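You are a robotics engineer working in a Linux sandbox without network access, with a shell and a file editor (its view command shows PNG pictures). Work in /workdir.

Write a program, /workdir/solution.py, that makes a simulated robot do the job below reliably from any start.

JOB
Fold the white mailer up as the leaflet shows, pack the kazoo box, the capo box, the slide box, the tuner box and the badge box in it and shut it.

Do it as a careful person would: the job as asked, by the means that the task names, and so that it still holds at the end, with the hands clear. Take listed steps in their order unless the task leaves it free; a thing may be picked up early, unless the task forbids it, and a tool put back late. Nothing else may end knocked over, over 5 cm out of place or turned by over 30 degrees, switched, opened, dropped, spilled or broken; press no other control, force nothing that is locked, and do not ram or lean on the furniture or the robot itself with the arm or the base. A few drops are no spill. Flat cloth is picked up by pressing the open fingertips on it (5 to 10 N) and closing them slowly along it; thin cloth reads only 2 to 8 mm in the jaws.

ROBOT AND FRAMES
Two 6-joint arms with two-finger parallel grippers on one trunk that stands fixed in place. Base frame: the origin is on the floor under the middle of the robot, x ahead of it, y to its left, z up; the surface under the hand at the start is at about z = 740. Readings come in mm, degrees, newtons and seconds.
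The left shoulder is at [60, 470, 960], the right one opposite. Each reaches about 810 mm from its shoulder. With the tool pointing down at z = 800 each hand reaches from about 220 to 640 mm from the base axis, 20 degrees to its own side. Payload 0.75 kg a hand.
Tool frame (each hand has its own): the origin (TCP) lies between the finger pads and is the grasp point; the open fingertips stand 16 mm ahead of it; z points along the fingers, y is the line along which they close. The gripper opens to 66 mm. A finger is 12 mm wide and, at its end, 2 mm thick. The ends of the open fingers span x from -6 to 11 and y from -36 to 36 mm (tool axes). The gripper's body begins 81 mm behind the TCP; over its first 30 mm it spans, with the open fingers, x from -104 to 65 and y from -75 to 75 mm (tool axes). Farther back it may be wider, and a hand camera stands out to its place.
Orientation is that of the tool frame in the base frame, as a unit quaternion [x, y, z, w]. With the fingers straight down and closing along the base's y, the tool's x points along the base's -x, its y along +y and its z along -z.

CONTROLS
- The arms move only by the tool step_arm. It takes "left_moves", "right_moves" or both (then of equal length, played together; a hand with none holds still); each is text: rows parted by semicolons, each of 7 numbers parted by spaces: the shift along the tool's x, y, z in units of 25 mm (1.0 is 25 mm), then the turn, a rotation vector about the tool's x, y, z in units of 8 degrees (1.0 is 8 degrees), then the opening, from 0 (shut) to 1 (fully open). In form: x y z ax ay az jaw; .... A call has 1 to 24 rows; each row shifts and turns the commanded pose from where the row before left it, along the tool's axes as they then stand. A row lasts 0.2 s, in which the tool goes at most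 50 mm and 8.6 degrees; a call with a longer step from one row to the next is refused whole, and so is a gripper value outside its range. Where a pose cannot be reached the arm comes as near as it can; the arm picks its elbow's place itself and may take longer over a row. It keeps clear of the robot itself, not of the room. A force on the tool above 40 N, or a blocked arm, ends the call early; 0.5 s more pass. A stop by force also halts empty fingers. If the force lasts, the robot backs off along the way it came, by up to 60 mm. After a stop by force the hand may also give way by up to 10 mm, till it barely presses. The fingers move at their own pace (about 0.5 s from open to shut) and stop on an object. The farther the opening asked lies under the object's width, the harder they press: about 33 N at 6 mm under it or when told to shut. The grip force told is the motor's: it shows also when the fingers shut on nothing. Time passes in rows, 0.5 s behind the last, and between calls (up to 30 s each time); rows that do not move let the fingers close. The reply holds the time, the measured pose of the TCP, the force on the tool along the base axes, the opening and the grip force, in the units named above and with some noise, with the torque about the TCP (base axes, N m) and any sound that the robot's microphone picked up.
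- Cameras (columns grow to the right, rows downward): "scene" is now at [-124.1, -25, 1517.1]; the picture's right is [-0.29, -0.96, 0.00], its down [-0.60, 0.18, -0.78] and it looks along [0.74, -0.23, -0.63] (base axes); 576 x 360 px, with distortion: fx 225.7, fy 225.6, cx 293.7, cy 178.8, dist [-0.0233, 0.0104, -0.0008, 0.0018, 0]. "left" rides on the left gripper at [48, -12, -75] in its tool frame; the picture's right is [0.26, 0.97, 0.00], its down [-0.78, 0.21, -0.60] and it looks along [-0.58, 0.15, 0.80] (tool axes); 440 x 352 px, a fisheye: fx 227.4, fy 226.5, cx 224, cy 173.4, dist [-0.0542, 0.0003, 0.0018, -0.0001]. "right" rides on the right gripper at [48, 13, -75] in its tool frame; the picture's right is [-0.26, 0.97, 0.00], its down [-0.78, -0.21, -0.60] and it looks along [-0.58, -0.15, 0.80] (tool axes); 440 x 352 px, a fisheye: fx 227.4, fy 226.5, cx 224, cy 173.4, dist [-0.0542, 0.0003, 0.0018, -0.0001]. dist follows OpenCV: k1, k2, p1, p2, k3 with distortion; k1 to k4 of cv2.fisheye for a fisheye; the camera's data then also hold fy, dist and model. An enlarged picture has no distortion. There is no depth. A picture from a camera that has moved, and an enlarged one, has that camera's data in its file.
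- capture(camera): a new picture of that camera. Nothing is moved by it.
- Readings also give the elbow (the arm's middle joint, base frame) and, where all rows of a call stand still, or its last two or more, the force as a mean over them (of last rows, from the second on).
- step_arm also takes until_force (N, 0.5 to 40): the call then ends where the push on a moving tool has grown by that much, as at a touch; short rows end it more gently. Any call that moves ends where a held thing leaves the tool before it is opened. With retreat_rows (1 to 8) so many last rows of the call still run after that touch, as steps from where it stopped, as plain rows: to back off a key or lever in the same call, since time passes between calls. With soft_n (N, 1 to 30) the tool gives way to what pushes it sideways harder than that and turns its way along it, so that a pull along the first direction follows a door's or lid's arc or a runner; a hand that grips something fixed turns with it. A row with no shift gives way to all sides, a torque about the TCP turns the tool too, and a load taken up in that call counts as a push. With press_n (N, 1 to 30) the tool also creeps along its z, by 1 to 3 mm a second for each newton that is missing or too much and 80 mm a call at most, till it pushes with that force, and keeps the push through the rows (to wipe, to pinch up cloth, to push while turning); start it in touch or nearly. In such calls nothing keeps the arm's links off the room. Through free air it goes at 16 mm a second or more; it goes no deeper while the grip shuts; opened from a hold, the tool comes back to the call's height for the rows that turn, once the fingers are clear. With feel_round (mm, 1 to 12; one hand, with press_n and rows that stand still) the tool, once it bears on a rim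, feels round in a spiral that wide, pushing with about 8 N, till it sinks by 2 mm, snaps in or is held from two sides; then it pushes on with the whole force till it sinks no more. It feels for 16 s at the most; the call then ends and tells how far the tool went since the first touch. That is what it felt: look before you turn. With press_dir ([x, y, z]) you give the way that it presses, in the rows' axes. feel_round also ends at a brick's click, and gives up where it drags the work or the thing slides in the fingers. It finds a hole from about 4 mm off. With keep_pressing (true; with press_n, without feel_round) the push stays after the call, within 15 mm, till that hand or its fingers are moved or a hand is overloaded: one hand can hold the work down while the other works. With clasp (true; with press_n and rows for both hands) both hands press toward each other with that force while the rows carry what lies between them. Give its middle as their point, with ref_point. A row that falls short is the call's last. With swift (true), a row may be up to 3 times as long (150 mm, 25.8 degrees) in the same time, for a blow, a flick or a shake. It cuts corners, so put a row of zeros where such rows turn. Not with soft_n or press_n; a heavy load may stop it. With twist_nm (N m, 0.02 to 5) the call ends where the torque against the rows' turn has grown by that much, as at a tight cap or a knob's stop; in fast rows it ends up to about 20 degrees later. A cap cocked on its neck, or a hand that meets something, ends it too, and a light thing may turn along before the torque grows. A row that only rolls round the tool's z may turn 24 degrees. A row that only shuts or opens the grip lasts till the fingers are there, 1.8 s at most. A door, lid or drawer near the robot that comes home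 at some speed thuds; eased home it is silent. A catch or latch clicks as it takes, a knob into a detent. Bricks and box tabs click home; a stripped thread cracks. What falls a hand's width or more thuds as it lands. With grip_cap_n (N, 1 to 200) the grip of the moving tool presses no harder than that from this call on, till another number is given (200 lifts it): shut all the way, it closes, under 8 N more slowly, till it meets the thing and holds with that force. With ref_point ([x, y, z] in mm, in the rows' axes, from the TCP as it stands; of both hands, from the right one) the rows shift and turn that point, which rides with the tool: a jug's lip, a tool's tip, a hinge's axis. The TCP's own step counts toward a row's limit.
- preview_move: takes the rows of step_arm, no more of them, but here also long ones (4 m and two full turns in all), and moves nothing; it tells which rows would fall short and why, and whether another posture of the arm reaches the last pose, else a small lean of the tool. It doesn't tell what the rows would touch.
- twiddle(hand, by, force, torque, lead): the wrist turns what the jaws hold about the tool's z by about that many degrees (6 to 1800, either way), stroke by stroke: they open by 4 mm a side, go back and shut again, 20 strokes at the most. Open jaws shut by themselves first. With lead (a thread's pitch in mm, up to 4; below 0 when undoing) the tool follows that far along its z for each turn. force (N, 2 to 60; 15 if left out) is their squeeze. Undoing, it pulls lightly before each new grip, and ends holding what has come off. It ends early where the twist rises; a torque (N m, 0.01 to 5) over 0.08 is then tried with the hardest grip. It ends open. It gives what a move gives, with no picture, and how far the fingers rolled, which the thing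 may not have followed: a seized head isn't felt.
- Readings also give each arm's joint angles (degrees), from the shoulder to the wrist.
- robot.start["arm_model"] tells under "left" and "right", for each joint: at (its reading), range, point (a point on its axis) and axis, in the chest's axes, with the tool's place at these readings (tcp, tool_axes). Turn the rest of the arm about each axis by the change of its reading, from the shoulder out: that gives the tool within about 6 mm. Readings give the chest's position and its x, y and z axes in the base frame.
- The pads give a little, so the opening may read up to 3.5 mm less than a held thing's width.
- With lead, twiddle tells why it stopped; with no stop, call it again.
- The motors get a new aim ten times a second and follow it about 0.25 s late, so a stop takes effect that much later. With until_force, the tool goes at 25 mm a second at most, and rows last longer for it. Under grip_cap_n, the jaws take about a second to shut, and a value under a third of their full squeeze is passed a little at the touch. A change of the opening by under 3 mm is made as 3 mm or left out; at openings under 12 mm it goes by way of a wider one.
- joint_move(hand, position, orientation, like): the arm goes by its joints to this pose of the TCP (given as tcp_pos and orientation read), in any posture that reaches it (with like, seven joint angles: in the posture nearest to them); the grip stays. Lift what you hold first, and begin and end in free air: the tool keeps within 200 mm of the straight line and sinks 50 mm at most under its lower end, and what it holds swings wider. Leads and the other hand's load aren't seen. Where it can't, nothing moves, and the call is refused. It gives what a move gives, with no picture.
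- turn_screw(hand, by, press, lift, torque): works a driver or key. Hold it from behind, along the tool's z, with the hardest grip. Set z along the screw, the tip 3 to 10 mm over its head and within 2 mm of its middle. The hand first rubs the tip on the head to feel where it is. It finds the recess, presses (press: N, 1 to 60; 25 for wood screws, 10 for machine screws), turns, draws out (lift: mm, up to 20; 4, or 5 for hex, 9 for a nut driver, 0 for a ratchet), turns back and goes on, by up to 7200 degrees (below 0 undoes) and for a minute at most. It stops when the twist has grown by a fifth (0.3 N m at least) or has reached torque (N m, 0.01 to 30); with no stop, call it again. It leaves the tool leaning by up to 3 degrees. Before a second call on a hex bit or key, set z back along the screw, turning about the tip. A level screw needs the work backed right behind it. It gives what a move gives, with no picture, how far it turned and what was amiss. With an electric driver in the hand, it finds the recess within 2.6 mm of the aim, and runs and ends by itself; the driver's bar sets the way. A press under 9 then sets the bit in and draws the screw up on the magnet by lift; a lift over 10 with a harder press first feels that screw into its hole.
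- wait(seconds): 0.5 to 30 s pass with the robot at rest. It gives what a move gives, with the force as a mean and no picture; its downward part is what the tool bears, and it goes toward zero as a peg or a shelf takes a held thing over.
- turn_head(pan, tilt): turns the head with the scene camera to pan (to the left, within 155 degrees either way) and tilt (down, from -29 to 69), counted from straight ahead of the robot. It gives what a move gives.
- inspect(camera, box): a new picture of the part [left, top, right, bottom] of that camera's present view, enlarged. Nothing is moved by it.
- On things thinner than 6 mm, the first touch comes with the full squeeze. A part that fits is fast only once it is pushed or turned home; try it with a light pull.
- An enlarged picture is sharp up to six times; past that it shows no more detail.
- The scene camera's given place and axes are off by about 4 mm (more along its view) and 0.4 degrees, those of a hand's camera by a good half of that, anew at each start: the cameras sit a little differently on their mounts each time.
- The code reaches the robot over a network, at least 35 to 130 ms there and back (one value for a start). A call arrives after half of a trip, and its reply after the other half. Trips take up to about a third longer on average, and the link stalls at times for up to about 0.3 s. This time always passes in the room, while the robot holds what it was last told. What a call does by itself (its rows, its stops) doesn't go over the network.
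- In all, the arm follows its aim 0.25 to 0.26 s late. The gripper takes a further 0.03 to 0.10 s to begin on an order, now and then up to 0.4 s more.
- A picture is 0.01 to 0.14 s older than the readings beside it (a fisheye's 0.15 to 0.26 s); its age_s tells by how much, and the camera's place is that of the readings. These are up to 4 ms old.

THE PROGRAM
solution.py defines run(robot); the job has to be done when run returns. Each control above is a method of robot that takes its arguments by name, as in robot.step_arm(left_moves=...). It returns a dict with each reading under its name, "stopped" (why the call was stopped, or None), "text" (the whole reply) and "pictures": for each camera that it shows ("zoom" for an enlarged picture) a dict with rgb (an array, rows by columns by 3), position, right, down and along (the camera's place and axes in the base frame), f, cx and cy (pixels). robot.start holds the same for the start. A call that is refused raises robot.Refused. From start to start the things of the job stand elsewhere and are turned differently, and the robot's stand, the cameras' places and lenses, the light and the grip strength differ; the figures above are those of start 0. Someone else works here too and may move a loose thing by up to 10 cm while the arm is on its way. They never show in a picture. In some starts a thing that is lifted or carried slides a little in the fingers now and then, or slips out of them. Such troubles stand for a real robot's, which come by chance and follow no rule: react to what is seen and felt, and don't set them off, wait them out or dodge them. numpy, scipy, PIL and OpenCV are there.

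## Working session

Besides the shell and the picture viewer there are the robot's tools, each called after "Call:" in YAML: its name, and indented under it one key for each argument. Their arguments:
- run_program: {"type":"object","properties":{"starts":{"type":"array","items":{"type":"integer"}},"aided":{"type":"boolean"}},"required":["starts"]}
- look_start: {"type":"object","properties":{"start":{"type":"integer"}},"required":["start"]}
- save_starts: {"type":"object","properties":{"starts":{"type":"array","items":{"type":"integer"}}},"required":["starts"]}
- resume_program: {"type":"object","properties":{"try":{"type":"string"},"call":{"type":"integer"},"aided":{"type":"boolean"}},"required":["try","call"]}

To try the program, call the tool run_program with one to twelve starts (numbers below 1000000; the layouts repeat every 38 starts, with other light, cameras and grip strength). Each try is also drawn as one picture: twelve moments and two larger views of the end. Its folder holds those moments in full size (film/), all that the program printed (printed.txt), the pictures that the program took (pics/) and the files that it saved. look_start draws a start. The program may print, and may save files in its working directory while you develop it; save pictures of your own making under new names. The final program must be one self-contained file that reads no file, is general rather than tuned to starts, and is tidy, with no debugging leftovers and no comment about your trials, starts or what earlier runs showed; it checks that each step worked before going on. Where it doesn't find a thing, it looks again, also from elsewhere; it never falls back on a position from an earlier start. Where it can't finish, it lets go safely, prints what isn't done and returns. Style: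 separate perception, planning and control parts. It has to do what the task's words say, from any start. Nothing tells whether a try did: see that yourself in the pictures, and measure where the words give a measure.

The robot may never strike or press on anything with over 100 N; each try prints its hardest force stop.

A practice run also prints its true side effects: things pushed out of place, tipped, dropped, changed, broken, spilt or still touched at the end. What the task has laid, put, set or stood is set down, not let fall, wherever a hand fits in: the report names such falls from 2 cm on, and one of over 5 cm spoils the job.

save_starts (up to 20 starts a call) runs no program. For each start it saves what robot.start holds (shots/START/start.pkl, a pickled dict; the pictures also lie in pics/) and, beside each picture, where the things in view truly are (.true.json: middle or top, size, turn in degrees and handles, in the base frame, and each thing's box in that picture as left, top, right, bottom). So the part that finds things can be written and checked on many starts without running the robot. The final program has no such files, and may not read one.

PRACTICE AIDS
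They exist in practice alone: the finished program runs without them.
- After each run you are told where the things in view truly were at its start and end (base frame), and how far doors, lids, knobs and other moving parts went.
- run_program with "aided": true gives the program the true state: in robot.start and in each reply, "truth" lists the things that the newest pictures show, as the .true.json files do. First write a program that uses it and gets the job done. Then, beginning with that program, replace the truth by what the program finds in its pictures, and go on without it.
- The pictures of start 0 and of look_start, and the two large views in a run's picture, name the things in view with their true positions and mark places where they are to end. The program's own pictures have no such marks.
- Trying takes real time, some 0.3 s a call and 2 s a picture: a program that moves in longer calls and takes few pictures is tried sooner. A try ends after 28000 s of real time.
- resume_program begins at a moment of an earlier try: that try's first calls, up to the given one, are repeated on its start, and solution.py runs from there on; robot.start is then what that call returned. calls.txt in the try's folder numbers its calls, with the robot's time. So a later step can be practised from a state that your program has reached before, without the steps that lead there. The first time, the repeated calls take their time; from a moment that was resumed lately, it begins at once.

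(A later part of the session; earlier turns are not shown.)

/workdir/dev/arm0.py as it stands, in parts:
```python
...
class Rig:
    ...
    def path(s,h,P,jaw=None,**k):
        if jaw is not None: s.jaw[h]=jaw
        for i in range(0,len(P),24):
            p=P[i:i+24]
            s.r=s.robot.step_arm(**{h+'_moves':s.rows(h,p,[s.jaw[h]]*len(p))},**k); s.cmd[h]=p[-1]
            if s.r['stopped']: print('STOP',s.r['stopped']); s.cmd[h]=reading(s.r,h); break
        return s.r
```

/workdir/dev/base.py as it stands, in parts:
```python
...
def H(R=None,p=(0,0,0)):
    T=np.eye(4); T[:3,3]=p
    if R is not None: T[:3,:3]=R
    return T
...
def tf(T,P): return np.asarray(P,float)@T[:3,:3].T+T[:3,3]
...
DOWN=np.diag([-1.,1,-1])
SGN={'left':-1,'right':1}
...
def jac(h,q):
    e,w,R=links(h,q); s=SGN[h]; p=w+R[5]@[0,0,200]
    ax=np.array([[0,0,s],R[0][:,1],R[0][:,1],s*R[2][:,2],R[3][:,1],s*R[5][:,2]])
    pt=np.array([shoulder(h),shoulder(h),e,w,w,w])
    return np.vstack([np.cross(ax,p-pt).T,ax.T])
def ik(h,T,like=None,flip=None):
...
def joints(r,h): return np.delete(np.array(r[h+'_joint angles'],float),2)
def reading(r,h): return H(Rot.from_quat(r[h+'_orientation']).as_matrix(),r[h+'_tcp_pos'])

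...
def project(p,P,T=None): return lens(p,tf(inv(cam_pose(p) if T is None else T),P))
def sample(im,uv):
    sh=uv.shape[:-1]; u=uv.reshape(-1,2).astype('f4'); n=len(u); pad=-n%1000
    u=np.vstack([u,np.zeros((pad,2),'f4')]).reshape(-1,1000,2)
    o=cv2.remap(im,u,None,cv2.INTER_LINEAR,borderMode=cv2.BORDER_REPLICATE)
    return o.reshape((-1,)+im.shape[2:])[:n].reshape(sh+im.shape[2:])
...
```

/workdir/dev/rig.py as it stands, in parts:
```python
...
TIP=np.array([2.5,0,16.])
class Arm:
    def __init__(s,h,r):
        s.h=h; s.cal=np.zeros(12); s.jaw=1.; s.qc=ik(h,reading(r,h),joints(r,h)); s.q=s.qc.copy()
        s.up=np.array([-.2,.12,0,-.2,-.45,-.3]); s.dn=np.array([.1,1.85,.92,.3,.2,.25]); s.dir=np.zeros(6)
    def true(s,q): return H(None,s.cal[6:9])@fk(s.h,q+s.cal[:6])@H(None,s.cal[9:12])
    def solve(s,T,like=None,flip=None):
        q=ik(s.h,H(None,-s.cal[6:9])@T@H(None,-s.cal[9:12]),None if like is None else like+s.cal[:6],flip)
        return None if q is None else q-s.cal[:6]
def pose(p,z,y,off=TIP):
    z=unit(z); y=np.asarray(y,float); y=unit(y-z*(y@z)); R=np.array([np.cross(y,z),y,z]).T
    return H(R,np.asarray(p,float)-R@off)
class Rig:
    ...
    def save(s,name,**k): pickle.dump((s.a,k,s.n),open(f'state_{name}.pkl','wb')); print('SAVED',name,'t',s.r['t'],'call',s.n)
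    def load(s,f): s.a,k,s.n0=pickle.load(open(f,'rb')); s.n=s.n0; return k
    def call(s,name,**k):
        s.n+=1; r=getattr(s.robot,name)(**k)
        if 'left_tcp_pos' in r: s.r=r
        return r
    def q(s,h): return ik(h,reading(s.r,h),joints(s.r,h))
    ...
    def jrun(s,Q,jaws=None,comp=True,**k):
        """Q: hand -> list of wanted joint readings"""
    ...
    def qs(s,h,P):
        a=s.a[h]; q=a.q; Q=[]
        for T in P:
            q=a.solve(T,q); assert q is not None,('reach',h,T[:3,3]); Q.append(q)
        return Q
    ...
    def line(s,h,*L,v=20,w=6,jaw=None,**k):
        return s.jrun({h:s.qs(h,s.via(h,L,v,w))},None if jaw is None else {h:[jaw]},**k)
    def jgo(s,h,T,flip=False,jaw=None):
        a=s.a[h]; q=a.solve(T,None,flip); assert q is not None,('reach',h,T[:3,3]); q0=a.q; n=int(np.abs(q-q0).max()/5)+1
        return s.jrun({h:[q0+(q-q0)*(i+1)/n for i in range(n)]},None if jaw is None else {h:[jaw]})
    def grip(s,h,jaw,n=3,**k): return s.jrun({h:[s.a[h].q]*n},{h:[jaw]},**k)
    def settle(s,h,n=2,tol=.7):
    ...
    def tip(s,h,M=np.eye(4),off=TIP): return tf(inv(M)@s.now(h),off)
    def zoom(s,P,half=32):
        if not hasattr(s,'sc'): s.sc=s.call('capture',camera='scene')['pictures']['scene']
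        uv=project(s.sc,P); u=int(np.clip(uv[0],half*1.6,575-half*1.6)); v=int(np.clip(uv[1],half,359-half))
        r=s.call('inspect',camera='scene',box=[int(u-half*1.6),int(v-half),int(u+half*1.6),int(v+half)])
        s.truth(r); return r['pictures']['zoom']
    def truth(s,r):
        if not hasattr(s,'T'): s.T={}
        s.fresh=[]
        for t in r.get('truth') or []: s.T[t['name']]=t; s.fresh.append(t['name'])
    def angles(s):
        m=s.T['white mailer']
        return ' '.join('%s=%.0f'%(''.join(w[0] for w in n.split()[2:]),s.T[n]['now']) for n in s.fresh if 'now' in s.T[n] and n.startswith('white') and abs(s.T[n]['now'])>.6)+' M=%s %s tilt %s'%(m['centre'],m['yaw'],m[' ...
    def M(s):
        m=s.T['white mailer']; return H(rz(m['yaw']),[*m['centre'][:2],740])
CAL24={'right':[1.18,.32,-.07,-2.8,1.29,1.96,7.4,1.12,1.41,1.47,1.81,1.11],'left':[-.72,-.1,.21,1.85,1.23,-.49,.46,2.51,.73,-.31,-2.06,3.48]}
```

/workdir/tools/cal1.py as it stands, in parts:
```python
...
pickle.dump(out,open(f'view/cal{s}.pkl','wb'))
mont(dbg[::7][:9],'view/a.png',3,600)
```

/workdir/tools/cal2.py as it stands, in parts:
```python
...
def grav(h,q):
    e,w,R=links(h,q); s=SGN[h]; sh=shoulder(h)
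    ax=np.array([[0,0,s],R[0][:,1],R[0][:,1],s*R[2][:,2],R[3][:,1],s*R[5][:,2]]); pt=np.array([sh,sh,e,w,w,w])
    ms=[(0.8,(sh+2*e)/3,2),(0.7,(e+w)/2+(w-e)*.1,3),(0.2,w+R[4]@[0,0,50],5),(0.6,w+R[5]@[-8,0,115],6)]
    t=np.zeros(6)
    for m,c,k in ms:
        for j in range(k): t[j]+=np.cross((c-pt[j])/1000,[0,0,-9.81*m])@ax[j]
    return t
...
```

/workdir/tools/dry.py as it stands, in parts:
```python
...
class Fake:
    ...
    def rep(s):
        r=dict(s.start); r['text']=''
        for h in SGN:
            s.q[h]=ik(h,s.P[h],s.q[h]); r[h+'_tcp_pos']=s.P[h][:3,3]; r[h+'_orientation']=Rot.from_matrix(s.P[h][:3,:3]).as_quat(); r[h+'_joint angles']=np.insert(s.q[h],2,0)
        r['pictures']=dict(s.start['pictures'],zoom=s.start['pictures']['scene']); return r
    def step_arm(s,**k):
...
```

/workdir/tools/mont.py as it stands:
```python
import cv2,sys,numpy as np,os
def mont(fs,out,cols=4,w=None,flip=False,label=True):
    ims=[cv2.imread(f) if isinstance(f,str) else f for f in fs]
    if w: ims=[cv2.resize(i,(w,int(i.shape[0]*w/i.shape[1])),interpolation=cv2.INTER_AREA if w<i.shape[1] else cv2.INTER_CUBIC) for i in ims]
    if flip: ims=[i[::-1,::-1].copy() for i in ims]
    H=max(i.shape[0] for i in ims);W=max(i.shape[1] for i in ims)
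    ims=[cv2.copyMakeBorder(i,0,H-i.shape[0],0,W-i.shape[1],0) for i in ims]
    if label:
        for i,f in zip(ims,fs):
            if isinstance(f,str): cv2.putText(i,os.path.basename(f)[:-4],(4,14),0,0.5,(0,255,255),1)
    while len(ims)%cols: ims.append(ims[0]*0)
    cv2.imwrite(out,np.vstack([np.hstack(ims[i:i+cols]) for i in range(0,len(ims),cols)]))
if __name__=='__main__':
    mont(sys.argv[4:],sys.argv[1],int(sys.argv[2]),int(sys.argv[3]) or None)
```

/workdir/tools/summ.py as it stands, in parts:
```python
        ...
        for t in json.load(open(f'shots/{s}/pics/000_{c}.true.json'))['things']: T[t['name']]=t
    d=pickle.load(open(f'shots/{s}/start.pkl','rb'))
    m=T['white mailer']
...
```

Call:
run_program:
  starts: [24]
  aided: true

```text
start 24: the program crashed; ended at 23 s after 18 calls; force stops 1, the hardest at 42 N; side effects: fanbox is still touched; fanbox pins is still touched; picture: runs/010_start24/film.png
truly, at the start (base frame, mm): white mailer middle [394.0, -132.0, 741.0], turned -165.0 degrees; kazoo box middle [549.0, 202.0, 760.0], turned -100.0 degrees; white mailer inside top [395.0, -134.0, 743.0], turned -165.0 degrees; capo box middle [478.0, 219.0, 759.0], turned -107.0 degrees; slide box middle [407.0, 236.0, 761.0], turned -98.0 degrees; tuner box middle [342.0, 297.0, 760.0], turned -106.0 degrees; badge box middle [322.0, 211.0, 758.0], turned -99.0 degrees; white mailer front wall middle [364.0, -18.0, 741.0], turned to -0.0 degrees (shut 90.0, open 0.0); order board middle [434.0, 230.0, 744.0], turned -103.0 degrees; white mailer wall top middle [357.0, 11.0, 741.0], turned to -0.0 degrees (shut 90.0, open 0.0); white mailer inner wall middle [349.0, 39.0, 741.0], turned to -0.0 degrees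 (shut 90.0, open 0.0); white mailer right front ear middle [236.0, -52.0, 741.0], turned to -0.0 degrees (shut 90.0, open 0.0); white mailer right side middle [265.0, -166.0, 741.0], turned to 0.0 degrees (shut 90.0, open 0.0); white mailer left front ear middle [493.0, 15.0, 741.0], turned to -0.0 degrees (shut 90.0, open 0.0); white mailer left side middle [523.0, -99.0, 741.0], turned to 0.0 degrees (shut 90.0, open 0.0); white mailer back wall middle [424.0, -247.0, 741.0], turned to -0.0 degrees (shut 90.0, open 0.0)
truly, at the end (base frame, mm): white mailer middle [402.0, -126.0, 741.0], turned -166.0 degrees; kazoo box middle [549.0, 202.0, 760.0], turned -100.0 degrees; white mailer inside top [402.0, -128.0, 743.0], turned -166.0 degrees; capo box middle [478.0, 219.0, 759.0], turned -107.0 degrees; slide box middle [407.0, 236.0, 761.0], turned -98.0 degrees; tuner box middle [342.0, 297.0, 760.0], turned -106.0 degrees; badge box middle [322.0, 210.0, 758.0], turned -99.0 degrees; white mailer inner wall middle [358.0, 46.0, 742.0], turned to -0.0 degrees (shut 90.0, open 0.0); white mailer wall top middle [365.0, 18.0, 742.0], turned to -0.0 degrees (shut 90.0, open 0.0); white mailer back wall middle [431.0, -240.0, 741.0], turned to 0.0 degrees (shut 90.0, open 0.0); white mailer front wall middle [372.0, -11.0, 742.0], turned to 0.1 degrees (shut 90.0, open 0.0); white mailer left side middle [531.0, -93.0, 742.0], turned to 0.0 degrees (shut 90.0, open 0.0); white mailer right side middle [273.0, -159.0, 742.0], turned to 0.0 degrees (shut 90.0, open 0.0); white mailer left back ear middle [559.0, -207.0, 742.0], turned to 0.0 degrees (shut 90.0, open 0.0); white mailer right back ear middle [302.0, -273.0, 742.0], turned to 0.0 degrees (shut 90.0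, open 0.0); order board middle [434.0, 230.0, 744.0], turned -103.0 degrees
truly, parts that move: white mailer front wall turns from 90 (shut) to 0 (open) degrees: -0 at the start, -0 to 0.1 on the way, 0.1 at the end; white mailer wall top turns from 90 (shut) to 0 (open) degrees: -0 at the start, -0 to -0 on the way, -0 at the end; white mailer inner wall turns from 90 (shut) to 0 (open) degrees: -0 at the start, -0 to -0 on the way, -0 at the end; white mailer right front ear turns from 90 (shut) to 0 (open) degrees: -0 at the start, -0 to -0 on the way, -0 at the end; white mailer right side turns from 90 (shut) to 0 (open) degrees: 0 at the start, 0 to 0 on the way, 0 at the end; white mailer left front ear turns from 90 (shut) to 0 (open) degrees: -0 at the start, -0 to -0 on the way, -0 at the end; white mailer left side turns from 90 (shut) to 0 (open) degrees: 0 at the start, 0 to 0 on the way, 0 at the end; white mailer back wall turns from 90 (shut) to 0 (open) degrees: -0 at the start, -0 to -0 on the way, 0 at the end
R 20 [ 0.4 17.6 25.4] [2.7, 1.6, 2.2]
R 10 [ 1.8 17.9 15.4] [0.1, -0.3, 2.8]
R 6 [ 1.5 17.7 10.4] [-4.0, -3.4, 3.5]
R 3 [ 1.7 18.2  7.1] [-6.4, -4.5, 3.9]
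R 0 [ 0.5 17.8  5.4] [-6.8, -4.7, 3.4]
R -3 [-1.2 16.   2.8] [-6.7, -5.1, 3.7]
R -6 [-4.6 15.4  2.8] [-7.2, -5.0, 6.5]
R -10 [-6.4 14.   2.3] [-9.1, -7.4, 11.4]
R -15 [-9.3 12.6  2.1] [-10.1, -9.0, 18.8]
[ 44.8  23.1 126.4 121.9  26.9 -58. ]
STOP stopped in row 2 (left hand): the force on the tool passed its limit at 42 N (the readings are from after the stop); the commanded pose is now the measured one t: 23.0
left_tcp_pos: [334.6, 87.1, 775.8]
left_orientation: [-0.102, 0.899, -0.423, 0.059]
left_contact_force: [-1.0, 0.3, 6.4]
left_ft_torque: [1.29, 0.16, 0.35]
left_opening: 0.0
left_finger_force:
Traceback (most recent call last):
  File "solution.py", line 19, in run
    g.line(L,W(-220,z),v=8); print('L',z,g.tip(L,M),g.r['left_contact_force'])
    ~~~~~~^^^^^^^^^^^^^^^^^
  File "/workdir/dev/rig.py", line 69, in line
    return s.jrun({h:s.qs(h,s.via(h,L,v,w))},None if jaw is None else {h:[jaw]},**k)
           ~~~~~~^^^^^^^^^^^^^^^^^^^^^^^^^^^^^^^^^^^^^^^^^^^^^^^^^^^^^^^^^^^^^^^^^^^
  File "/workdir/dev/rig.py", line 52, in jrun
    if r['stopped']: print('STOP',r['stopped'],r['text'][:200]); raise RuntimeError
                                                                 ^^^^^^^^^^^^^^^^^^
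RuntimeError
```

```bash
cd /workdir; python3 - <<'E'
s=open('dev/rig.py').read()
s=s.replace("class Arm:","""BODY=np.array([[x,y,z] for x in(-19,21) for y in(-75,75) for z in(-72,-97)]+[[-104,y,z] for y in(-22,22) for z in(-95,-118)]+[[65,y,z] for y in(-22,22) for z in(-72,-88)]+[[x,y,z] for x in(-35,35) for y in(-35,35) for z in(-130,-200)],float)
def FT(side,jaw=1.): return np.array([2.5,side*(33*jaw+.5),16.])
sd=lambda a:np.sin(np.radians(a)); cd=lambda a:np.cos(np.radians(a))
class Arm:""")
s=s.replace("                d=q-a.q\n","                assert tf(a.true(q),BODY)[:,2].min()>744,('table',h,tf(a.true(q),BODY)[:,2].min())\n                d=q-a.q\n")
open('dev/rig.py','w').write(s)
E
cat > solution.py <<'E'
import sys; sys.path.insert(0,'/workdir/dev')
from rig import *
def run(robot):
    g=Rig(robot); g.truth(robot.start); M=g.M()
    for h in SGN: g.a[h].cal=np.array(CAL24[h])
    L,R='left','right'
    P=lambda *a,**k: M@pose(*a,**k)
    zr=[0,-.2,-1]
    g.jgo(R,P([0,20,80],zr,[0,-1,0]),jaw=0.); g.line(R,P([0,20,20],zr,[0,-1,0])); g.settle(R)
    g.line(R,P([0,20,-6],zr,[0,-1,0]),v=4); print('R',g.tip(R,M),g.r['right_contact_force'])
    zl=[0,sd(40),-cd(40)]; o=FT(1)
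    W=lambda y,z: P([0,y,z],zl,[0,-1,0],o)
    g.jgo(L,W(-215,70),jaw=1.); print(g.q(L)); g.line(L,W(-215,20)); g.settle(L)
    for z in (5,0,-3):
        g.line(L,W(-215,z),v=4); print('L',z,g.tip(L,M,o),g.r['left_contact_force'])
    for y in (-208,-204,-200,-196,-192,-185,-175):
        g.line(L,W(y,-3),v=3); g.zoom(tf(M,[0,-160,0])); print('L y',y,g.tip(L,M,o),g.r['left_contact_force'],g.angles())
    for y,z in ((-172,2),(-168,8),(-160,16),(-150,25)):
        g.line(L,W(y,z),v=3); g.zoom(tf(M,[0,-160,0])); print('L y',y,z,g.tip(L,M,o),g.r['left_contact_force'],g.angles())
    g.save('a')
E
python3 tools/dry.py 24
```

```text
dry ok 19 calls 75 rows
```

Call:
run_program:
  starts: [24]
  aided: true

```text
start 24: the program crashed; ended at 23 s after 24 calls; force stops 1, the hardest at 40 N; side effects: fanbox is still touched; fanbox inner is still touched; picture: runs/011_start24/film.png
truly, at the start (base frame, mm): white mailer middle [394.0, -132.0, 741.0], turned -165.0 degrees; kazoo box middle [549.0, 202.0, 760.0], turned -100.0 degrees; white mailer inside top [395.0, -134.0, 743.0], turned -165.0 degrees; capo box middle [478.0, 219.0, 759.0], turned -107.0 degrees; slide box middle [407.0, 236.0, 761.0], turned -98.0 degrees; tuner box middle [342.0, 297.0, 760.0], turned -106.0 degrees; badge box middle [322.0, 211.0, 758.0], turned -99.0 degrees; white mailer front wall middle [364.0, -18.0, 741.0], turned to -0.0 degrees (shut 90.0, open 0.0); order board middle [434.0, 230.0, 744.0], turned -103.0 degrees; white mailer wall top middle [357.0, 11.0, 741.0], turned to -0.0 degrees (shut 90.0, open 0.0); white mailer inner wall middle [349.0, 39.0, 741.0], turned to -0.0 degrees (shut 90.0, open 0.0); white mailer right front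 ear middle [236.0, -52.0, 741.0], turned to -0.0 degrees (shut 90.0, open 0.0); white mailer right side middle [265.0, -166.0, 741.0], turned to 0.0 degrees (shut 90.0, open 0.0); white mailer left front ear middle [493.0, 15.0, 741.0], turned to -0.0 degrees (shut 90.0, open 0.0); white mailer left side middle [523.0, -99.0, 741.0], turned to 0.0 degrees (shut 90.0, open 0.0); white mailer back wall middle [424.0, -247.0, 741.0], turned to -0.0 degrees (shut 90.0, open 0.0)
truly, at the end (base frame, mm): white mailer middle [403.0, -138.0, 741.0], turned -166.0 degrees; kazoo box middle [549.0, 202.0, 760.0], turned -100.0 degrees; white mailer inside top [404.0, -139.0, 743.0], turned -166.0 degrees; capo box middle [478.0, 219.0, 759.0], turned -107.0 degrees; slide box middle [407.0, 236.0, 761.0], turned -98.0 degrees; tuner box middle [342.0, 297.0, 760.0], turned -106.0 degrees; badge box middle [322.0, 211.0, 758.0], turned -99.0 degrees; white mailer inner wall middle [360.0, 35.0, 742.0], turned to -0.0 degrees (shut 90.0, open 0.0); white mailer wall top middle [367.0, 6.0, 742.0], turned to -0.0 degrees (shut 90.0, open 0.0); white mailer front wall middle [374.0, -23.0, 742.0], turned to 0.0 degrees (shut 90.0, open 0.0); white mailer back wall middle [432.0, -252.0, 741.0], turned to 0.0 degrees (shut 90.0, open 0.0); white mailer right side middle [274.0, -170.0, 742.0], turned to 0.2 degrees (shut 90.0, open 0.0); white mailer left side middle [533.0, -105.0, 742.0], turned to 0.1 degrees (shut 90.0, open 0.0); white mailer left front ear middle [504.0, 9.0, 742.0], turned to 0.0 degrees (shut 90.0, open 0.0); white mailer right front ear middle [246.0, -56.0, 742.0], turned to 0.0 degrees (shut 90.0, open 0.0); white mailer right back ear middle [303.0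, -284.0, 742.0], turned to 0.0 degrees (shut 90.0, open 0.0)
truly, parts that move: white mailer front wall turns from 90 (shut) to 0 (open) degrees: -0 at the start, -0 to -0 on the way, 0 at the end; white mailer wall top turns from 90 (shut) to 0 (open) degrees: -0 at the start, -0 to -0 on the way, -0 at the end; white mailer inner wall turns from 90 (shut) to 0 (open) degrees: -0 at the start, -0 to -0 on the way, -0 at the end; white mailer right front ear turns from 90 (shut) to 0 (open) degrees: -0 at the start, -0 to -0 on the way, 0 at the end; white mailer right side turns from 90 (shut) to 0 (open) degrees: 0 at the start, 0 to 0.2 on the way, 0.2 at the end; white mailer left front ear turns from 90 (shut) to 0 (open) degrees: -0 at the start, -0 to -0 on the way, 0 at the end; white mailer left side turns from 90 (shut) to 0 (open) degrees: 0 at the start, 0 to 0.1 on the way, 0.1 at the end; white mailer back wall turns from 90 (shut) to 0 (open) degrees: -0 at the start, -0 to -0 on the way, 0 at the end
R [ 1.5 16.5  1.5] [-9.4, -8.5, 18.3]
[ 49.4  21.9 113.2  65.3  16.8   3.1]
L 5 [  -0.9 -212.4    5.1] [-4.2, 4.0, 4.6]
L 0 [  -2.2 -210.6    0.8] [-4.5, 4.6, 4.8]
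L -3 [  -3.5 -209.     0.7] [-4.6, 5.5, 9.1]
L y -208 [  -3.9 -206.9    0.7] [-7.8, 11.4, 11.8]  M=[397.0, -129.0, 741.0] -165.0 tilt 0
L y -204 [  -4.1 -203.3    0.6] [-5.1, 9.5, 7.4]  M=[397.0, -129.0, 741.0] -165.0 tilt 0
L y -200 [  -5.  -200.8    0.6] [-9.1, 19.1, 14.4]  M=[397.0, -129.0, 741.0] -166.0 tilt 0
L y -196 [  -5.9 -198.7    0.8] [-10.8, 23.6, 21.7]  M=[399.0, -130.0, 741.0] -166.0 tilt 0
L y -192 [  -8.3 -194.7    0.8] [-13.0, 27.8, 21.7]  M=[401.0, -134.0, 741.0] -166.0 tilt 0
STOP stopped in row 3 (left hand): the force on the tool passed its limit at 40 N (the readings are from after the stop); the commanded pose is now the measured one t: 23.0
left_tcp_pos: [356.1, 40.7, 773.2]
left_orientation: [-0.114, 0.935, -0.331, 0.058]
left_contact_force: [-0.6, 1.1, 3.5]
left_ft_torque: [0.3, 0.03, 0.09]
left_opening: 65.8
left_finger_force:
Traceback (most recent call last):
  File "solution.py", line 17, in run
    g.line(L,W(y,-3),v=3); g.zoom(tf(M,[0,-160,0])); print('L y',y,g.tip(L,M,o),g.r['left_contact_force'],g.angles())
    ~~~~~~^^^^^^^^^^^^^^^
  File "/workdir/dev/rig.py", line 73, in line
    return s.jrun({h:s.qs(h,s.via(h,L,v,w))},None if jaw is None else {h:[jaw]},**k)
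           ~~~~~~^^^^^^^^^^^^^^^^^^^^^^^^^^^^^^^^^^^^^^^^^^^^^^^^^^^^^^^^^^^^^^^^^^^
  File "/workdir/dev/rig.py", line 56, in jrun
    if r['stopped']: print('STOP',r['stopped'],r['text'][:200]); raise RuntimeError
                                                                 ^^^^^^^^^^^^^^^^^^
RuntimeError
```

```bash
cd /workdir; python3 - <<'E'
s=open('dev/rig.py').read()
s=s.replace("""            if r['stopped']: print('STOP',r['stopped'],r['text'][:200]); raise RuntimeError
""","""            if r['stopped']:
                print('STOP',r['stopped'][:100])
                for h in Q: s.a[h].qc=s.q(h); s.a[h].q=s.q(h); s.a[h].dir*=0
                s.stops=getattr(s,'stops',0)+1
                if s.stops>3: raise RuntimeError
                return r
""")
open('dev/rig.py','w').write(s)
E
cat > solution.py <<'E'
import sys; sys.path.insert(0,'/workdir/dev')
from rig import *
def run(robot):
    g=Rig(robot); g.truth(robot.start); M=g.M()
    for h in SGN: g.a[h].cal=np.array(CAL24[h])
    L,R='left','right'
    P=lambda *a,**k: M@pose(*a,**k)
    g.jgo(R,H(DOWN,[250,-350,1000]))
    def rep(h,s,o):
        g.zoom(tf(M,[0,-160,0])); print(s,g.tip(h,M,o),g.r[h+'_contact_force'],g.r[h+'_opening'],g.r[h+'_finger_force'],g.angles())
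    j=62/66; o=FT(-1,j)
    W=lambda z,t,o,y=-144: P([0,y,z],[0,-sd(t),-cd(t)],[0,-1,0],o)
    g.jgo(L,W(60,-2.5,o),jaw=j); print(g.q(L)); g.line(L,W(15,-2.5,o)); g.settle(L)
    g.line(L,W(-2,-2.5,o),v=3); rep(L,'down',o)
    g.grip(L,0.,n=6,grip_cap_n=4); o=FT(-1,g.r['left_opening']/66); rep(L,'shut',o)
    for t in (0,3,6,10,15,20,30,40,50):
        g.line(L,W(-2,t,o),w=2); rep(L,t,o)
    g.grip(L,1.,n=3); rep(L,'open',o)
    g.line(L,W(80,50,o)); rep(L,'up',o)
    g.call('wait',seconds=5); rep(L,'wait',o)
    g.save('a')
E
python3 tools/dry.py 24
```

```text
.0, -132.0, 741.0] -165.0 tilt 0
6 [  -0.7 -139.5    3.5] [0.1, 0.2, -0.5] 66.1 0.1  M=[394.0, -132.0, 741.0] -165.0 tilt 0
10 [  -0.7 -139.7    3.6] [0.1, 0.2, -0.5] 66.1 0.1  M=[394.0, -132.0, 741.0] -165.0 tilt 0
15 [  -0.6 -140.1    3.6] [0.1, 0.2, -0.5] 66.1 0.1  M=[394.0, -132.0, 741.0] -165.0 tilt 0
20 [  -0.2 -140.6    3.6] [0.1, 0.2, -0.5] 66.1 0.1  M=[394.0, -132.0, 741.0] -165.0 tilt 0

    with contextlib.redirect_stdout(buf): runpy.run_path('/workdir/solution.py')['run'](f)
                                          ~~~~~~~~~~~~~~~~~~~~~~~~~~~~~~~~~~~~~~~~~~~~~^^^
  File "/workdir/solution.py", line 17, in run
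    g.line(L,W(-2,t,o),w=2); rep(L,t,o)
    ~~~~~~^^^^^^^^^^^^^^^^^
  File "/workdir/dev/rig.py", line 78, in line
    return s.jrun({h:s.qs(h,s.via(h,L,v,w))},None if jaw is None else {h:[jaw]},**k)
                     ~~~~^^^^^^^^^^^^^^^^^^
  File "/workdir/dev/rig.py", line 68, in qs
    q=a.solve(T,q); assert q is not None,('reach',h,T[:3,3]); Q.append(q)
                           ^^^^^^^^^^^^^
AssertionError: ('reach', 'left', array([352.9,  31. , 766.2]))
```

Call:
run_program:
  starts: [24]
  aided: true

```text
start 24: the program crashed; ended at 23 s after 20 calls; force stops 0; side effects: none; picture: runs/012_start24/film.png
truly, at the start (base frame, mm): white mailer middle [394.0, -132.0, 741.0], turned -165.0 degrees; kazoo box middle [549.0, 202.0, 760.0], turned -100.0 degrees; white mailer inside top [395.0, -134.0, 743.0], turned -165.0 degrees; capo box middle [478.0, 219.0, 759.0], turned -107.0 degrees; slide box middle [407.0, 236.0, 761.0], turned -98.0 degrees; tuner box middle [342.0, 297.0, 760.0], turned -106.0 degrees; badge box middle [322.0, 211.0, 758.0], turned -99.0 degrees; white mailer front wall middle [364.0, -18.0, 741.0], turned to -0.0 degrees (shut 90.0, open 0.0); order board middle [434.0, 230.0, 744.0], turned -103.0 degrees; white mailer wall top middle [357.0, 11.0, 741.0], turned to -0.0 degrees (shut 90.0, open 0.0); white mailer inner wall middle [349.0, 39.0, 741.0], turned to -0.0 degrees (shut 90.0, open 0.0); white mailer right front ear middle [236.0, -52.0, 741.0], turned to -0.0 degrees (shut 90.0, open 0.0); white mailer right side middle [265.0, -166.0, 741.0], turned to 0.0 degrees (shut 90.0, open 0.0); white mailer left front ear middle [493.0, 15.0, 741.0], turned to -0.0 degrees (shut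 90.0, open 0.0); white mailer left side middle [523.0, -99.0, 741.0], turned to 0.0 degrees (shut 90.0, open 0.0); white mailer back wall middle [424.0, -247.0, 741.0], turned to -0.0 degrees (shut 90.0, open 0.0)
truly, at the end (base frame, mm): white mailer middle [399.0, -146.0, 742.0], turned -165.0 degrees; kazoo box middle [549.0, 202.0, 760.0], turned -100.0 degrees; white mailer inside top [399.0, -148.0, 743.0], turned -165.0 degrees; capo box middle [478.0, 219.0, 759.0], turned -107.0 degrees; slide box middle [407.0, 236.0, 761.0], turned -98.0 degrees; tuner box middle [342.0, 297.0, 760.0], turned -106.0 degrees; badge box middle [322.0, 211.0, 758.0], turned -99.0 degrees; white mailer inner wall middle [354.0, 25.0, 742.0], turned to 0.3 degrees (shut 90.0, open 0.0); white mailer wall top middle [362.0, -3.0, 741.0], turned to 0.0 degrees (shut 90.0, open 0.0); white mailer front wall middle [369.0, -32.0, 742.0], turned to -0.1 degrees (shut 90.0, open 0.0); white mailer left front ear middle [498.0, 1.0, 742.0], turned to 0.0 degrees (shut 90.0, open 0.0); white mailer right front ear middle [241.0, -66.0, 742.0], turned to 0.0 degrees (shut 90.0, open 0.0); order board middle [434.0, 230.0, 744.0], turned -103.0 degrees; white mailer left side middle [528.0, -113.0, 742.0], turned to 0.0 degrees (shut 90.0, open 0.0); white mailer right side middle [270.0, -180.0, 742.0], turned to 0.0 degrees (shut 90.0, open 0.0); white mailer right back ear middle [300.0, -294.0, 742.0], turned to 0.0 degrees (shut 90.0, open 0.0)
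truly, parts that move: white mailer front wall turns from 90 (shut) to 0 (open) degrees: -0 at the start, -0.1 to -0 on the way, -0.1 at the end; white mailer wall top turns from 90 (shut) to 0 (open) degrees: -0 at the start, -0 to 0.4 on the way, 0 at the end; white mailer inner wall turns from 90 (shut) to 0 (open) degrees: -0 at the start, -0 to 0.8 on the way, 0.3 at the end; white mailer right front ear turns from 90 (shut) to 0 (open) degrees: -0 at the start, -0 to -0 on the way, 0 at the end; white mailer right side turns from 90 (shut) to 0 (open) degrees: 0 at the start, 0 to 0 on the way, 0 at the end; white mailer left front ear turns from 90 (shut) to 0 (open) degrees: -0 at the start, -0 to -0 on the way, 0 at the end; white mailer left side turns from 90 (shut) to 0 (open) degrees: 0 at the start, 0 to 0 on the way, 0 at the end; white mailer back wall turns from 90 (shut) to 0 (open) degrees: -0 at the start, -0 to -0 on the way, -0 at the end
[56.5 40.4 74.3 -1.5 60.8 70.8]
down [  -0.9 -144.8    0.2] [-4.7, 6.1, 6.4] 61.8 0.0  M=[394.0, -132.0, 742.0] -165.0 tilt 0
shut [  -1.3 -147.1    0.4] [-2.1, 3.6, 9.3] 54.2 2.9  M=[394.0, -131.0, 741.0] -165.0 tilt 0
0 [  -2.7 -142.9    0.9] [-3.2, 5.0, 1.4] 40.9 0.6 iw=1 M=[398.0, -143.0, 742.0] -165.0 tilt 0
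3 [  -2.6 -142.    -0. ] [-7.2, 10.6, 0.9] 23.8 0.2  M=[399.0, -146.0, 742.0] -165.0 tilt 0
6 [  -1.8 -142.    -0.5] [-6.5, 12.2, 2.3] 5.8 0.0  M=[399.0, -146.0, 742.0] -165.0 tilt 0
10 [  -3.4 -142.    -1.2] [-7.5, 13.4, 1.6] 0.0 8.1  M=[399.0, -146.0, 742.0] -165.0 tilt 0
15 [  -3.  -142.9   -1. ] [-7.1, 15.1, 2.1] 0.0 8.3  M=[399.0, -146.0, 742.0] -165.0 tilt 0
Traceback (most recent call last):
  File "solution.py", line 17, in run
    g.line(L,W(-2,t,o),w=2); rep(L,t,o)
    ~~~~~~^^^^^^^^^^^^^^^^^
  File "/workdir/dev/rig.py", line 78, in line
    return s.jrun({h:s.qs(h,s.via(h,L,v,w))},None if jaw is None else {h:[jaw]},**k)
           ~~~~~~^^^^^^^^^^^^^^^^^^^^^^^^^^^^^^^^^^^^^^^^^^^^^^^^^^^^^^^^^^^^^^^^^^^
  File "/workdir/dev/rig.py", line 37, in jrun
    assert (q>LO+1).all() and (q<HI-2.5).all(),('limit',h,q)
           ^^^^^^^^^^^^^^^^^^^^^^^^^^^^^^^^^^^
AssertionError: ('limit', 'left', array([59.4, 69.9, 30.2, -7.4, 97.7, 74.2]))
```

```bash
cd /workdir; cat > tools/stiff.py <<'E'
import sys,pickle; sys.path.insert(0,'dev')
from base import *
exec(open('tools/cal2.py').read().split('for s in')[0].split('precision=2)')[1])
np.set_printoptions(suppress=True,linewidth=200,precision=3)
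for s,hs in ((24,{'right':range(0,11),'left':range(36,60)}),(22,{'right':range(0,27)})):
  m,log=pickle.load(open(f'runs/007_start{s}/cal.pkl','rb'))
  for h,idx in hs.items():
    E=[];TT=[];G=[]
    for i in idx:
        hh,T,r,p=log[i]; q=ik(h,reading(r,h),joints(r,h)); e=q-ik(h,T,q)
        J=jac(h,q); J[:3]/=1000
        TT.append(J.T@np.r_[r[h+'_contact_force'],r[h+'_ft_torque']]); E.append(e); G.append(grav(h,q))
    E,TT,G=map(np.array,(E,TT,G))
    for j in range(6):
        A=np.c_[E[:,j],G[:,j],np.ones(len(E))]; c=np.linalg.lstsq(A,TT[:,j],rcond=None)[0]
        print(s,h,j,'K,g,c',c,'res',np.std(TT[:,j]-A@c).round(3),'range',TT[:,j].min().round(2),TT[:,j].max().round(2),'g',G[:,j].min().round(2),G[:,j].max().round(2))
log=pickle.load(open('runs/008_start24/fr.pkl','rb'))
for h in SGN:
    L=[l for l in log if l[0]==h]; d=np.array([l[2]-l[1] for l in L]); e=np.array([l[3]-l[2] for l in L]); G=np.array([grav(h,l[2]) for l in L]); v=d/np.array([l[5] for l in L])[:,None]
    for j in range(6):
      o=[]
      for sg in (1,-1):
        k=d[:,j]*sg>2.2; A=np.c_[G[k,j],v[k,j],np.ones(k.sum())]; c=np.linalg.lstsq(A,e[k,j],rcond=None)[0]
        o+=[sg,k.sum(),c,np.std(e[k,j]-A@c).round(2)]
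      print(h,j,*o)
E
python3 tools/stiff.py
```

```text
24 right 0 K,g,c [-1.288  0.    -0.19 ] res 0.898 range -1.41 1.37 g 0.0 0.0
24 right 1 K,g,c [-0.582  0.271 -1.012] res 0.434 range -0.43 2.09 g 4.97 8.37
24 right 2 K,g,c [  1.681   5.699 -18.538] res 2.585 range -3.44 4.2 g 2.9 3.56
24 right 3 K,g,c [ 0.682 -0.356 -0.028] res 0.254 range -0.54 0.52 g -0.4 0.42
24 right 4 K,g,c [ 0.606  4.273 -0.579] res 2.0 range -2.54 2.9 g -0.3 0.09
24 right 5 K,g,c [ 0.066 -0.371  0.026] res 0.026 range -0.04 0.07 g -0.03 0.02
24 left 0 K,g,c [-1.851  0.     0.191] res 0.843 range -1.28 1.56 g 0.0 0.0
24 left 1 K,g,c [-0.059  0.272 -1.452] res 1.019 range -0.93 2.84 g 6.29 9.45
24 left 2 K,g,c [ 2.998  1.289 -4.079] res 2.059 range -3.4 4.38 g 2.56 3.85
24 left 3 K,g,c [-0.038 -0.234 -0.136] res 0.242 range -0.58 0.39 g -0.5 0.49
24 left 4 K,g,c [-2.248  3.287  0.449] res 1.81 range -2.56 3.52 g -0.24 0.35
24 left 5 K,g,c [ 0.028 -0.708 -0.002] res 0.033 range -0.08 0.07 g -0.03 0.03
22 right 0 K,g,c [1.05  0.    0.004] res 0.699 range -1.39 1.67 g 0.0 0.0
22 right 1 K,g,c [-0.467  0.24  -1.015] res 0.71 range -1.69 2.44 g 4.23 8.98
22 right 2 K,g,c [5.067 0.281 0.208] res 1.408 range -3.39 4.5 g 2.39 3.73
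22 right 3 K,g,c [0.035 0.499 0.004] res 0.249 range -0.64 0.58 g -0.39 0.41
22 right 4 K,g,c [-2.4   -0.272  0.765] res 1.8 range -2.5 3.34 g -0.33 0.25
22 right 5 K,g,c [ 0.029 -0.601  0.016] res 0.03 range -0.04 0.08 g -0.03 0.03
left 0 1 7 [ 0.     0.256 -0.308] 0.1 -1 14 [0.    0.015 0.06 ] 0.09
left 1 1 9 [ 0.125 -0.231 -0.556] 0.1 -1 10 [ 0.284 -0.134  0.148] 0.1
left 2 1 9 [ 0.267 -0.025 -0.776] 0.29 -1 10 [ 0.517 -0.111 -0.863] 0.18
left 3 1 17 [ 0.579 -0.087 -0.157] 0.1 -1 14 [ 0.317 -0.074  0.095] 0.1
left 4 1 17 [ 0.375 -0.147 -0.262] 0.2 -1 17 [ 0.674 -0.003  0.106] 0.22
left 5 1 18 [-2.889  0.037 -0.308] 0.12 -1 24 [ 0.369 -0.104  0.14 ] 0.14
right 0 1 9 [ 0.    -0.076 -0.204] 0.15 -1 5 [0.    0.232 0.264] 0.04
right 1 1 9 [ 0.034 -0.032 -0.076] 0.12 -1 8 [0.354 0.031 0.095] 0.12
right 2 1 12 [-0.188  0.097  0.323] 0.11 -1 14 [ 0.421 -0.142 -0.529] 0.12
right 3 1 21 [ 0.454  0.025 -0.172] 0.11 -1 19 [ 0.841 -0.033  0.194] 0.15
right 4 1 17 [-0.031  0.008 -0.507] 0.2 -1 18 [ 0.489 -0.154  0.083] 0.12
right 5 1 28 [-0.466 -0.063 -0.216] 0.15 -1 19 [-0.751 -0.026  0.086] 0.2
```

```bash
cd /workdir; cat > solution.py <<'E'
import sys; sys.path.insert(0,'/workdir/dev')
from rig import *
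def run(robot):
    g=Rig(robot); g.truth(robot.start); M=g.M()
    for h in SGN: g.a[h].cal=np.array(CAL24[h])
    log=[]
    for h,pts in (('right',[((300,-520),(0.3,0,-1)),((400,-560),(.3,-.4,-1)),((430,70),(0.2,.5,-1)),((590,-480),(.5,0,-1))]),('left',[((280,420),(0,0,-1)),((400,90),(0,-.1,-1)),((520,400),(.3,.3,-1)),((500,80),(.5,-.5,-1))])):
        for (x,y),z in pts:
            W=lambda d: pose([x+d[0],y+d[1],740+d[2]],z,[0,1,0])
            g.jgo(h,W((0,0,130)),jaw=0.); g.line(h,W((0,0,15)),v=25); g.settle(h)
            for d in [(0,0,k) for k in (6,3,0,-3,-6,-9,-12)]+[(3,0,-12),(5,0,-12),(0,0,-12),(-3,0,-12),(-5,0,-12),(0,3,-12),(0,6,-12),(0,0,-12),(0,-3,-12),(0,-6,-12),(0,0,-9),(0,0,-6),(0,0,-3),(0,0,0),(0,0,3)]:
                g.jrun({h:g.qs(h,[W(d)]*3)})
                log.append((h,x,y,d,g.a[h].qc,g.q(h),g.r[h+'_mean force'] if h+'_mean force' in g.r else g.r[h+'_contact_force'],g.r[h+'_ft_torque'],g.tip(h)-[x,y,740]))
            g.line(h,W((0,0,130)))
        g.jgo(h,H(DOWN,[250,-350*SGN[h],1000]))
    pickle.dump(log,open('st.pkl','wb'))
E
python3 tools/dry.py 24
```

```text
dry ok 202 calls 757 rows
```

Call:
run_program:
  starts: [24]
  aided: true

```text
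start 24: the program crashed; ended at 52 s after 39 calls; force stops 4, the hardest at 55 N; side effects: none; picture: runs/013_start24/film.png
truly, at the start (base frame, mm): white mailer middle [394.0, -132.0, 741.0], turned -165.0 degrees; kazoo box middle [549.0, 202.0, 760.0], turned -100.0 degrees; white mailer inside top [395.0, -134.0, 743.0], turned -165.0 degrees; capo box middle [478.0, 219.0, 759.0], turned -107.0 degrees; slide box middle [407.0, 236.0, 761.0], turned -98.0 degrees; tuner box middle [342.0, 297.0, 760.0], turned -106.0 degrees; badge box middle [322.0, 211.0, 758.0], turned -99.0 degrees; white mailer front wall middle [364.0, -18.0, 741.0], turned to -0.0 degrees (shut 90.0, open 0.0); order board middle [434.0, 230.0, 744.0], turned -103.0 degrees; white mailer wall top middle [357.0, 11.0, 741.0], turned to -0.0 degrees (shut 90.0, open 0.0); white mailer inner wall middle [349.0, 39.0, 741.0], turned to -0.0 degrees (shut 90.0, open 0.0); white mailer right front ear middle [236.0, -52.0, 741.0], turned to -0.0 degrees (shut 90.0, open 0.0); white mailer right side middle [265.0, -166.0, 741.0], turned to 0.0 degrees (shut 90.0, open 0.0); white mailer left front ear middle [493.0, 15.0, 741.0], turned to -0.0 degrees (shut 90.0, open 0.0); white mailer left side middle [523.0, -99.0, 741.0], turned to 0.0 degrees (shut 90.0, open 0.0); white mailer back wall middle [424.0, -247.0, 741.0], turned to -0.0 degrees (shut 90.0, open 0.0)
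truly, at the end (base frame, mm): white mailer middle [394.0, -132.0, 741.0], turned -165.0 degrees; kazoo box middle [549.0, 202.0, 760.0], turned -100.0 degrees; white mailer inside top [395.0, -134.0, 743.0], turned -165.0 degrees; capo box middle [478.0, 219.0, 759.0], turned -107.0 degrees; slide box middle [407.0, 236.0, 761.0], turned -98.0 degrees; tuner box middle [342.0, 297.0, 760.0], turned -106.0 degrees; badge box middle [322.0, 211.0, 758.0], turned -99.0 degrees; white mailer lid flap middle [480.0, -461.0, 741.0], turned to 0.0 degrees (shut 90.0, open 0.0); white mailer right lid wing middle [335.0, -390.0, 741.0], turned to 0.0 degrees (shut 90.0, open 0.0); white mailer lid middle [453.0, -356.0, 741.0], turned to 0.0 degrees (shut 90.0, open 0.0); order board middle [434.0, 230.0, 744.0], turned -103.0 degrees; white mailer left lid wing middle [572.0, -328.0, 741.0], turned to 0.0 degrees (shut 90.0, open 0.0); white mailer right back ear middle [295.0, -280.0, 741.0], turned to 0.0 degrees (shut 90.0, open 0.0); white mailer back wall middle [424.0, -247.0, 741.0], turned to -0.0 degrees (shut 90.0, open 0.0); white mailer inner wall middle [349.0, 39.0, 741.0], turned to -0.0 degrees (shut 90.0, open 0.0); blue t-shirt middle [735.0, -546.0, 775.0], its own corners (two of the hem, then the upper outer ends) [[730.0, -627.0, 742.0], [712.0, -551.0, 741.0], [833.0, -530.0, 741.0], [662.0, -607.0, 743.0]], the middle of its top edge [788.0, -455.0, 742.0], 17% lying open
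truly, parts that move: white mailer front wall turns from 90 (shut) to 0 (open) degrees: -0 at the start, -0 to -0 on the way, -0 at the end; white mailer wall top turns from 90 (shut) to 0 (open) degrees: -0 at the start, -0 to -0 on the way, -0 at the end; white mailer inner wall turns from 90 (shut) to 0 (open) degrees: -0 at the start, -0 to -0 on the way, -0 at the end; white mailer right front ear turns from 90 (shut) to 0 (open) degrees: -0 at the start, -0 to -0 on the way, -0 at the end; white mailer right side turns from 90 (shut) to 0 (open) degrees: 0 at the start, 0 to 0 on the way, 0 at the end; white mailer left front ear turns from 90 (shut) to 0 (open) degrees: -0 at the start, -0 to -0 on the way, -0 at the end; white mailer left side turns from 90 (shut) to 0 (open) degrees: 0 at the start, 0 to 0 on the way, 0 at the end; white mailer back wall turns from 90 (shut) to 0 (open) degrees: -0 at the start, -0 to -0 on the way, -0 at the end
  >> 6.3 ["right hand out of reach, approached as far as the arm can: row 5 (row 5: the arm can't take that pose from this posture; short by 7.0 mm and 0.0 degrees)"]
  >> 9.1 ["right hand out of reach, approached as far as the arm can: row 1 (row 1: the arm can't take that pose from this posture; short by 7.0 mm and 1.0 degrees)"]
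  >> 16.8 ["right hand out of reach, approached as far as the arm can: row 1 (row 1: the arm can't take that pose from this posture; short by 8.0 mm and 2.0 degrees)"]
  >> 18.7 ['right hand out of reach, approached as far as the arm can: row 1 (row 1: joint 6 at its end (1 is at the shoulder); short by 6.0 mm and 2.0 degrees)']
  >> 25.0 ["right hand out of reach, approached as far as the arm can: row 1 (row 1: the arm can't take that pose from this posture; short by 3.0 mm and 2.0 degrees)"]
STOP stopped in row 3 (right hand): the force on the tool passed its limit at 47 N (the readings are from
STOP stopped in row 3 (right hand): the force on the tool passed its limit at 46 N (the readings are from
STOP stopped in row 4 (right hand): the force on the tool passed its limit at 55 N (the readings are from
STOP stopped in row 3 (right hand): the force on the tool passed its limit at 48 N (the readings are from
Traceback (most recent call last):
  File "solution.py", line 12, in run
    g.jrun({h:g.qs(h,[W(d)]*3)})
    ~~~~~~^^^^^^^^^^^^^^^^^^^^^^
  File "/workdir/dev/rig.py", line 60, in jrun
    if s.stops>3: raise RuntimeError
                  ^^^^^^^^^^^^^^^^^^
RuntimeError
```

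```bash
cd /workdir; cat > tools/top.py <<'E'
import sys,pickle,json; sys.path.insert(0,'dev'); sys.path.insert(0,'tools')
from base import *
from mont import mont
def top(s,z,S=.42):
    d=pickle.load(open(f'shots/{s}/start.pkl','rb')); p=d['pictures']['scene']
    y,x=np.meshgrid(np.arange(600,-850,-1/S),np.arange(950,-50,-1/S))
    im=sample(p['rgb'],project(p,np.stack([x,y,x*0+z],-1)))[...,::-1]; im=(255*(im/255.)**.7).astype('u1')
    for t in range(0,901,100): cv2.line(im,(0,int((950-t)*S)),(8 if t%200 else 2000,int((950-t)*S)),(0,200,255)); cv2.putText(im,str(t),(0,int((950-t)*S)),0,.35,(0,255,255))
    for t in range(-800,601,200): cv2.line(im,(int((600-t)*S),0),(int((600-t)*S),2000),(0,200,255)); cv2.putText(im,str(t),(int((600-t)*S),12),0,.35,(0,255,255))
    cv2.putText(im,f'{s}',(30,40),0,.8,(255,255,0),2)
    return im
mont([top(s,740) for s in (2,6,12,13,24,26,27,30)]+[top(10,833)],'view/a.png',3)
E
python3 tools/top.py
```

```text
(no output)
```

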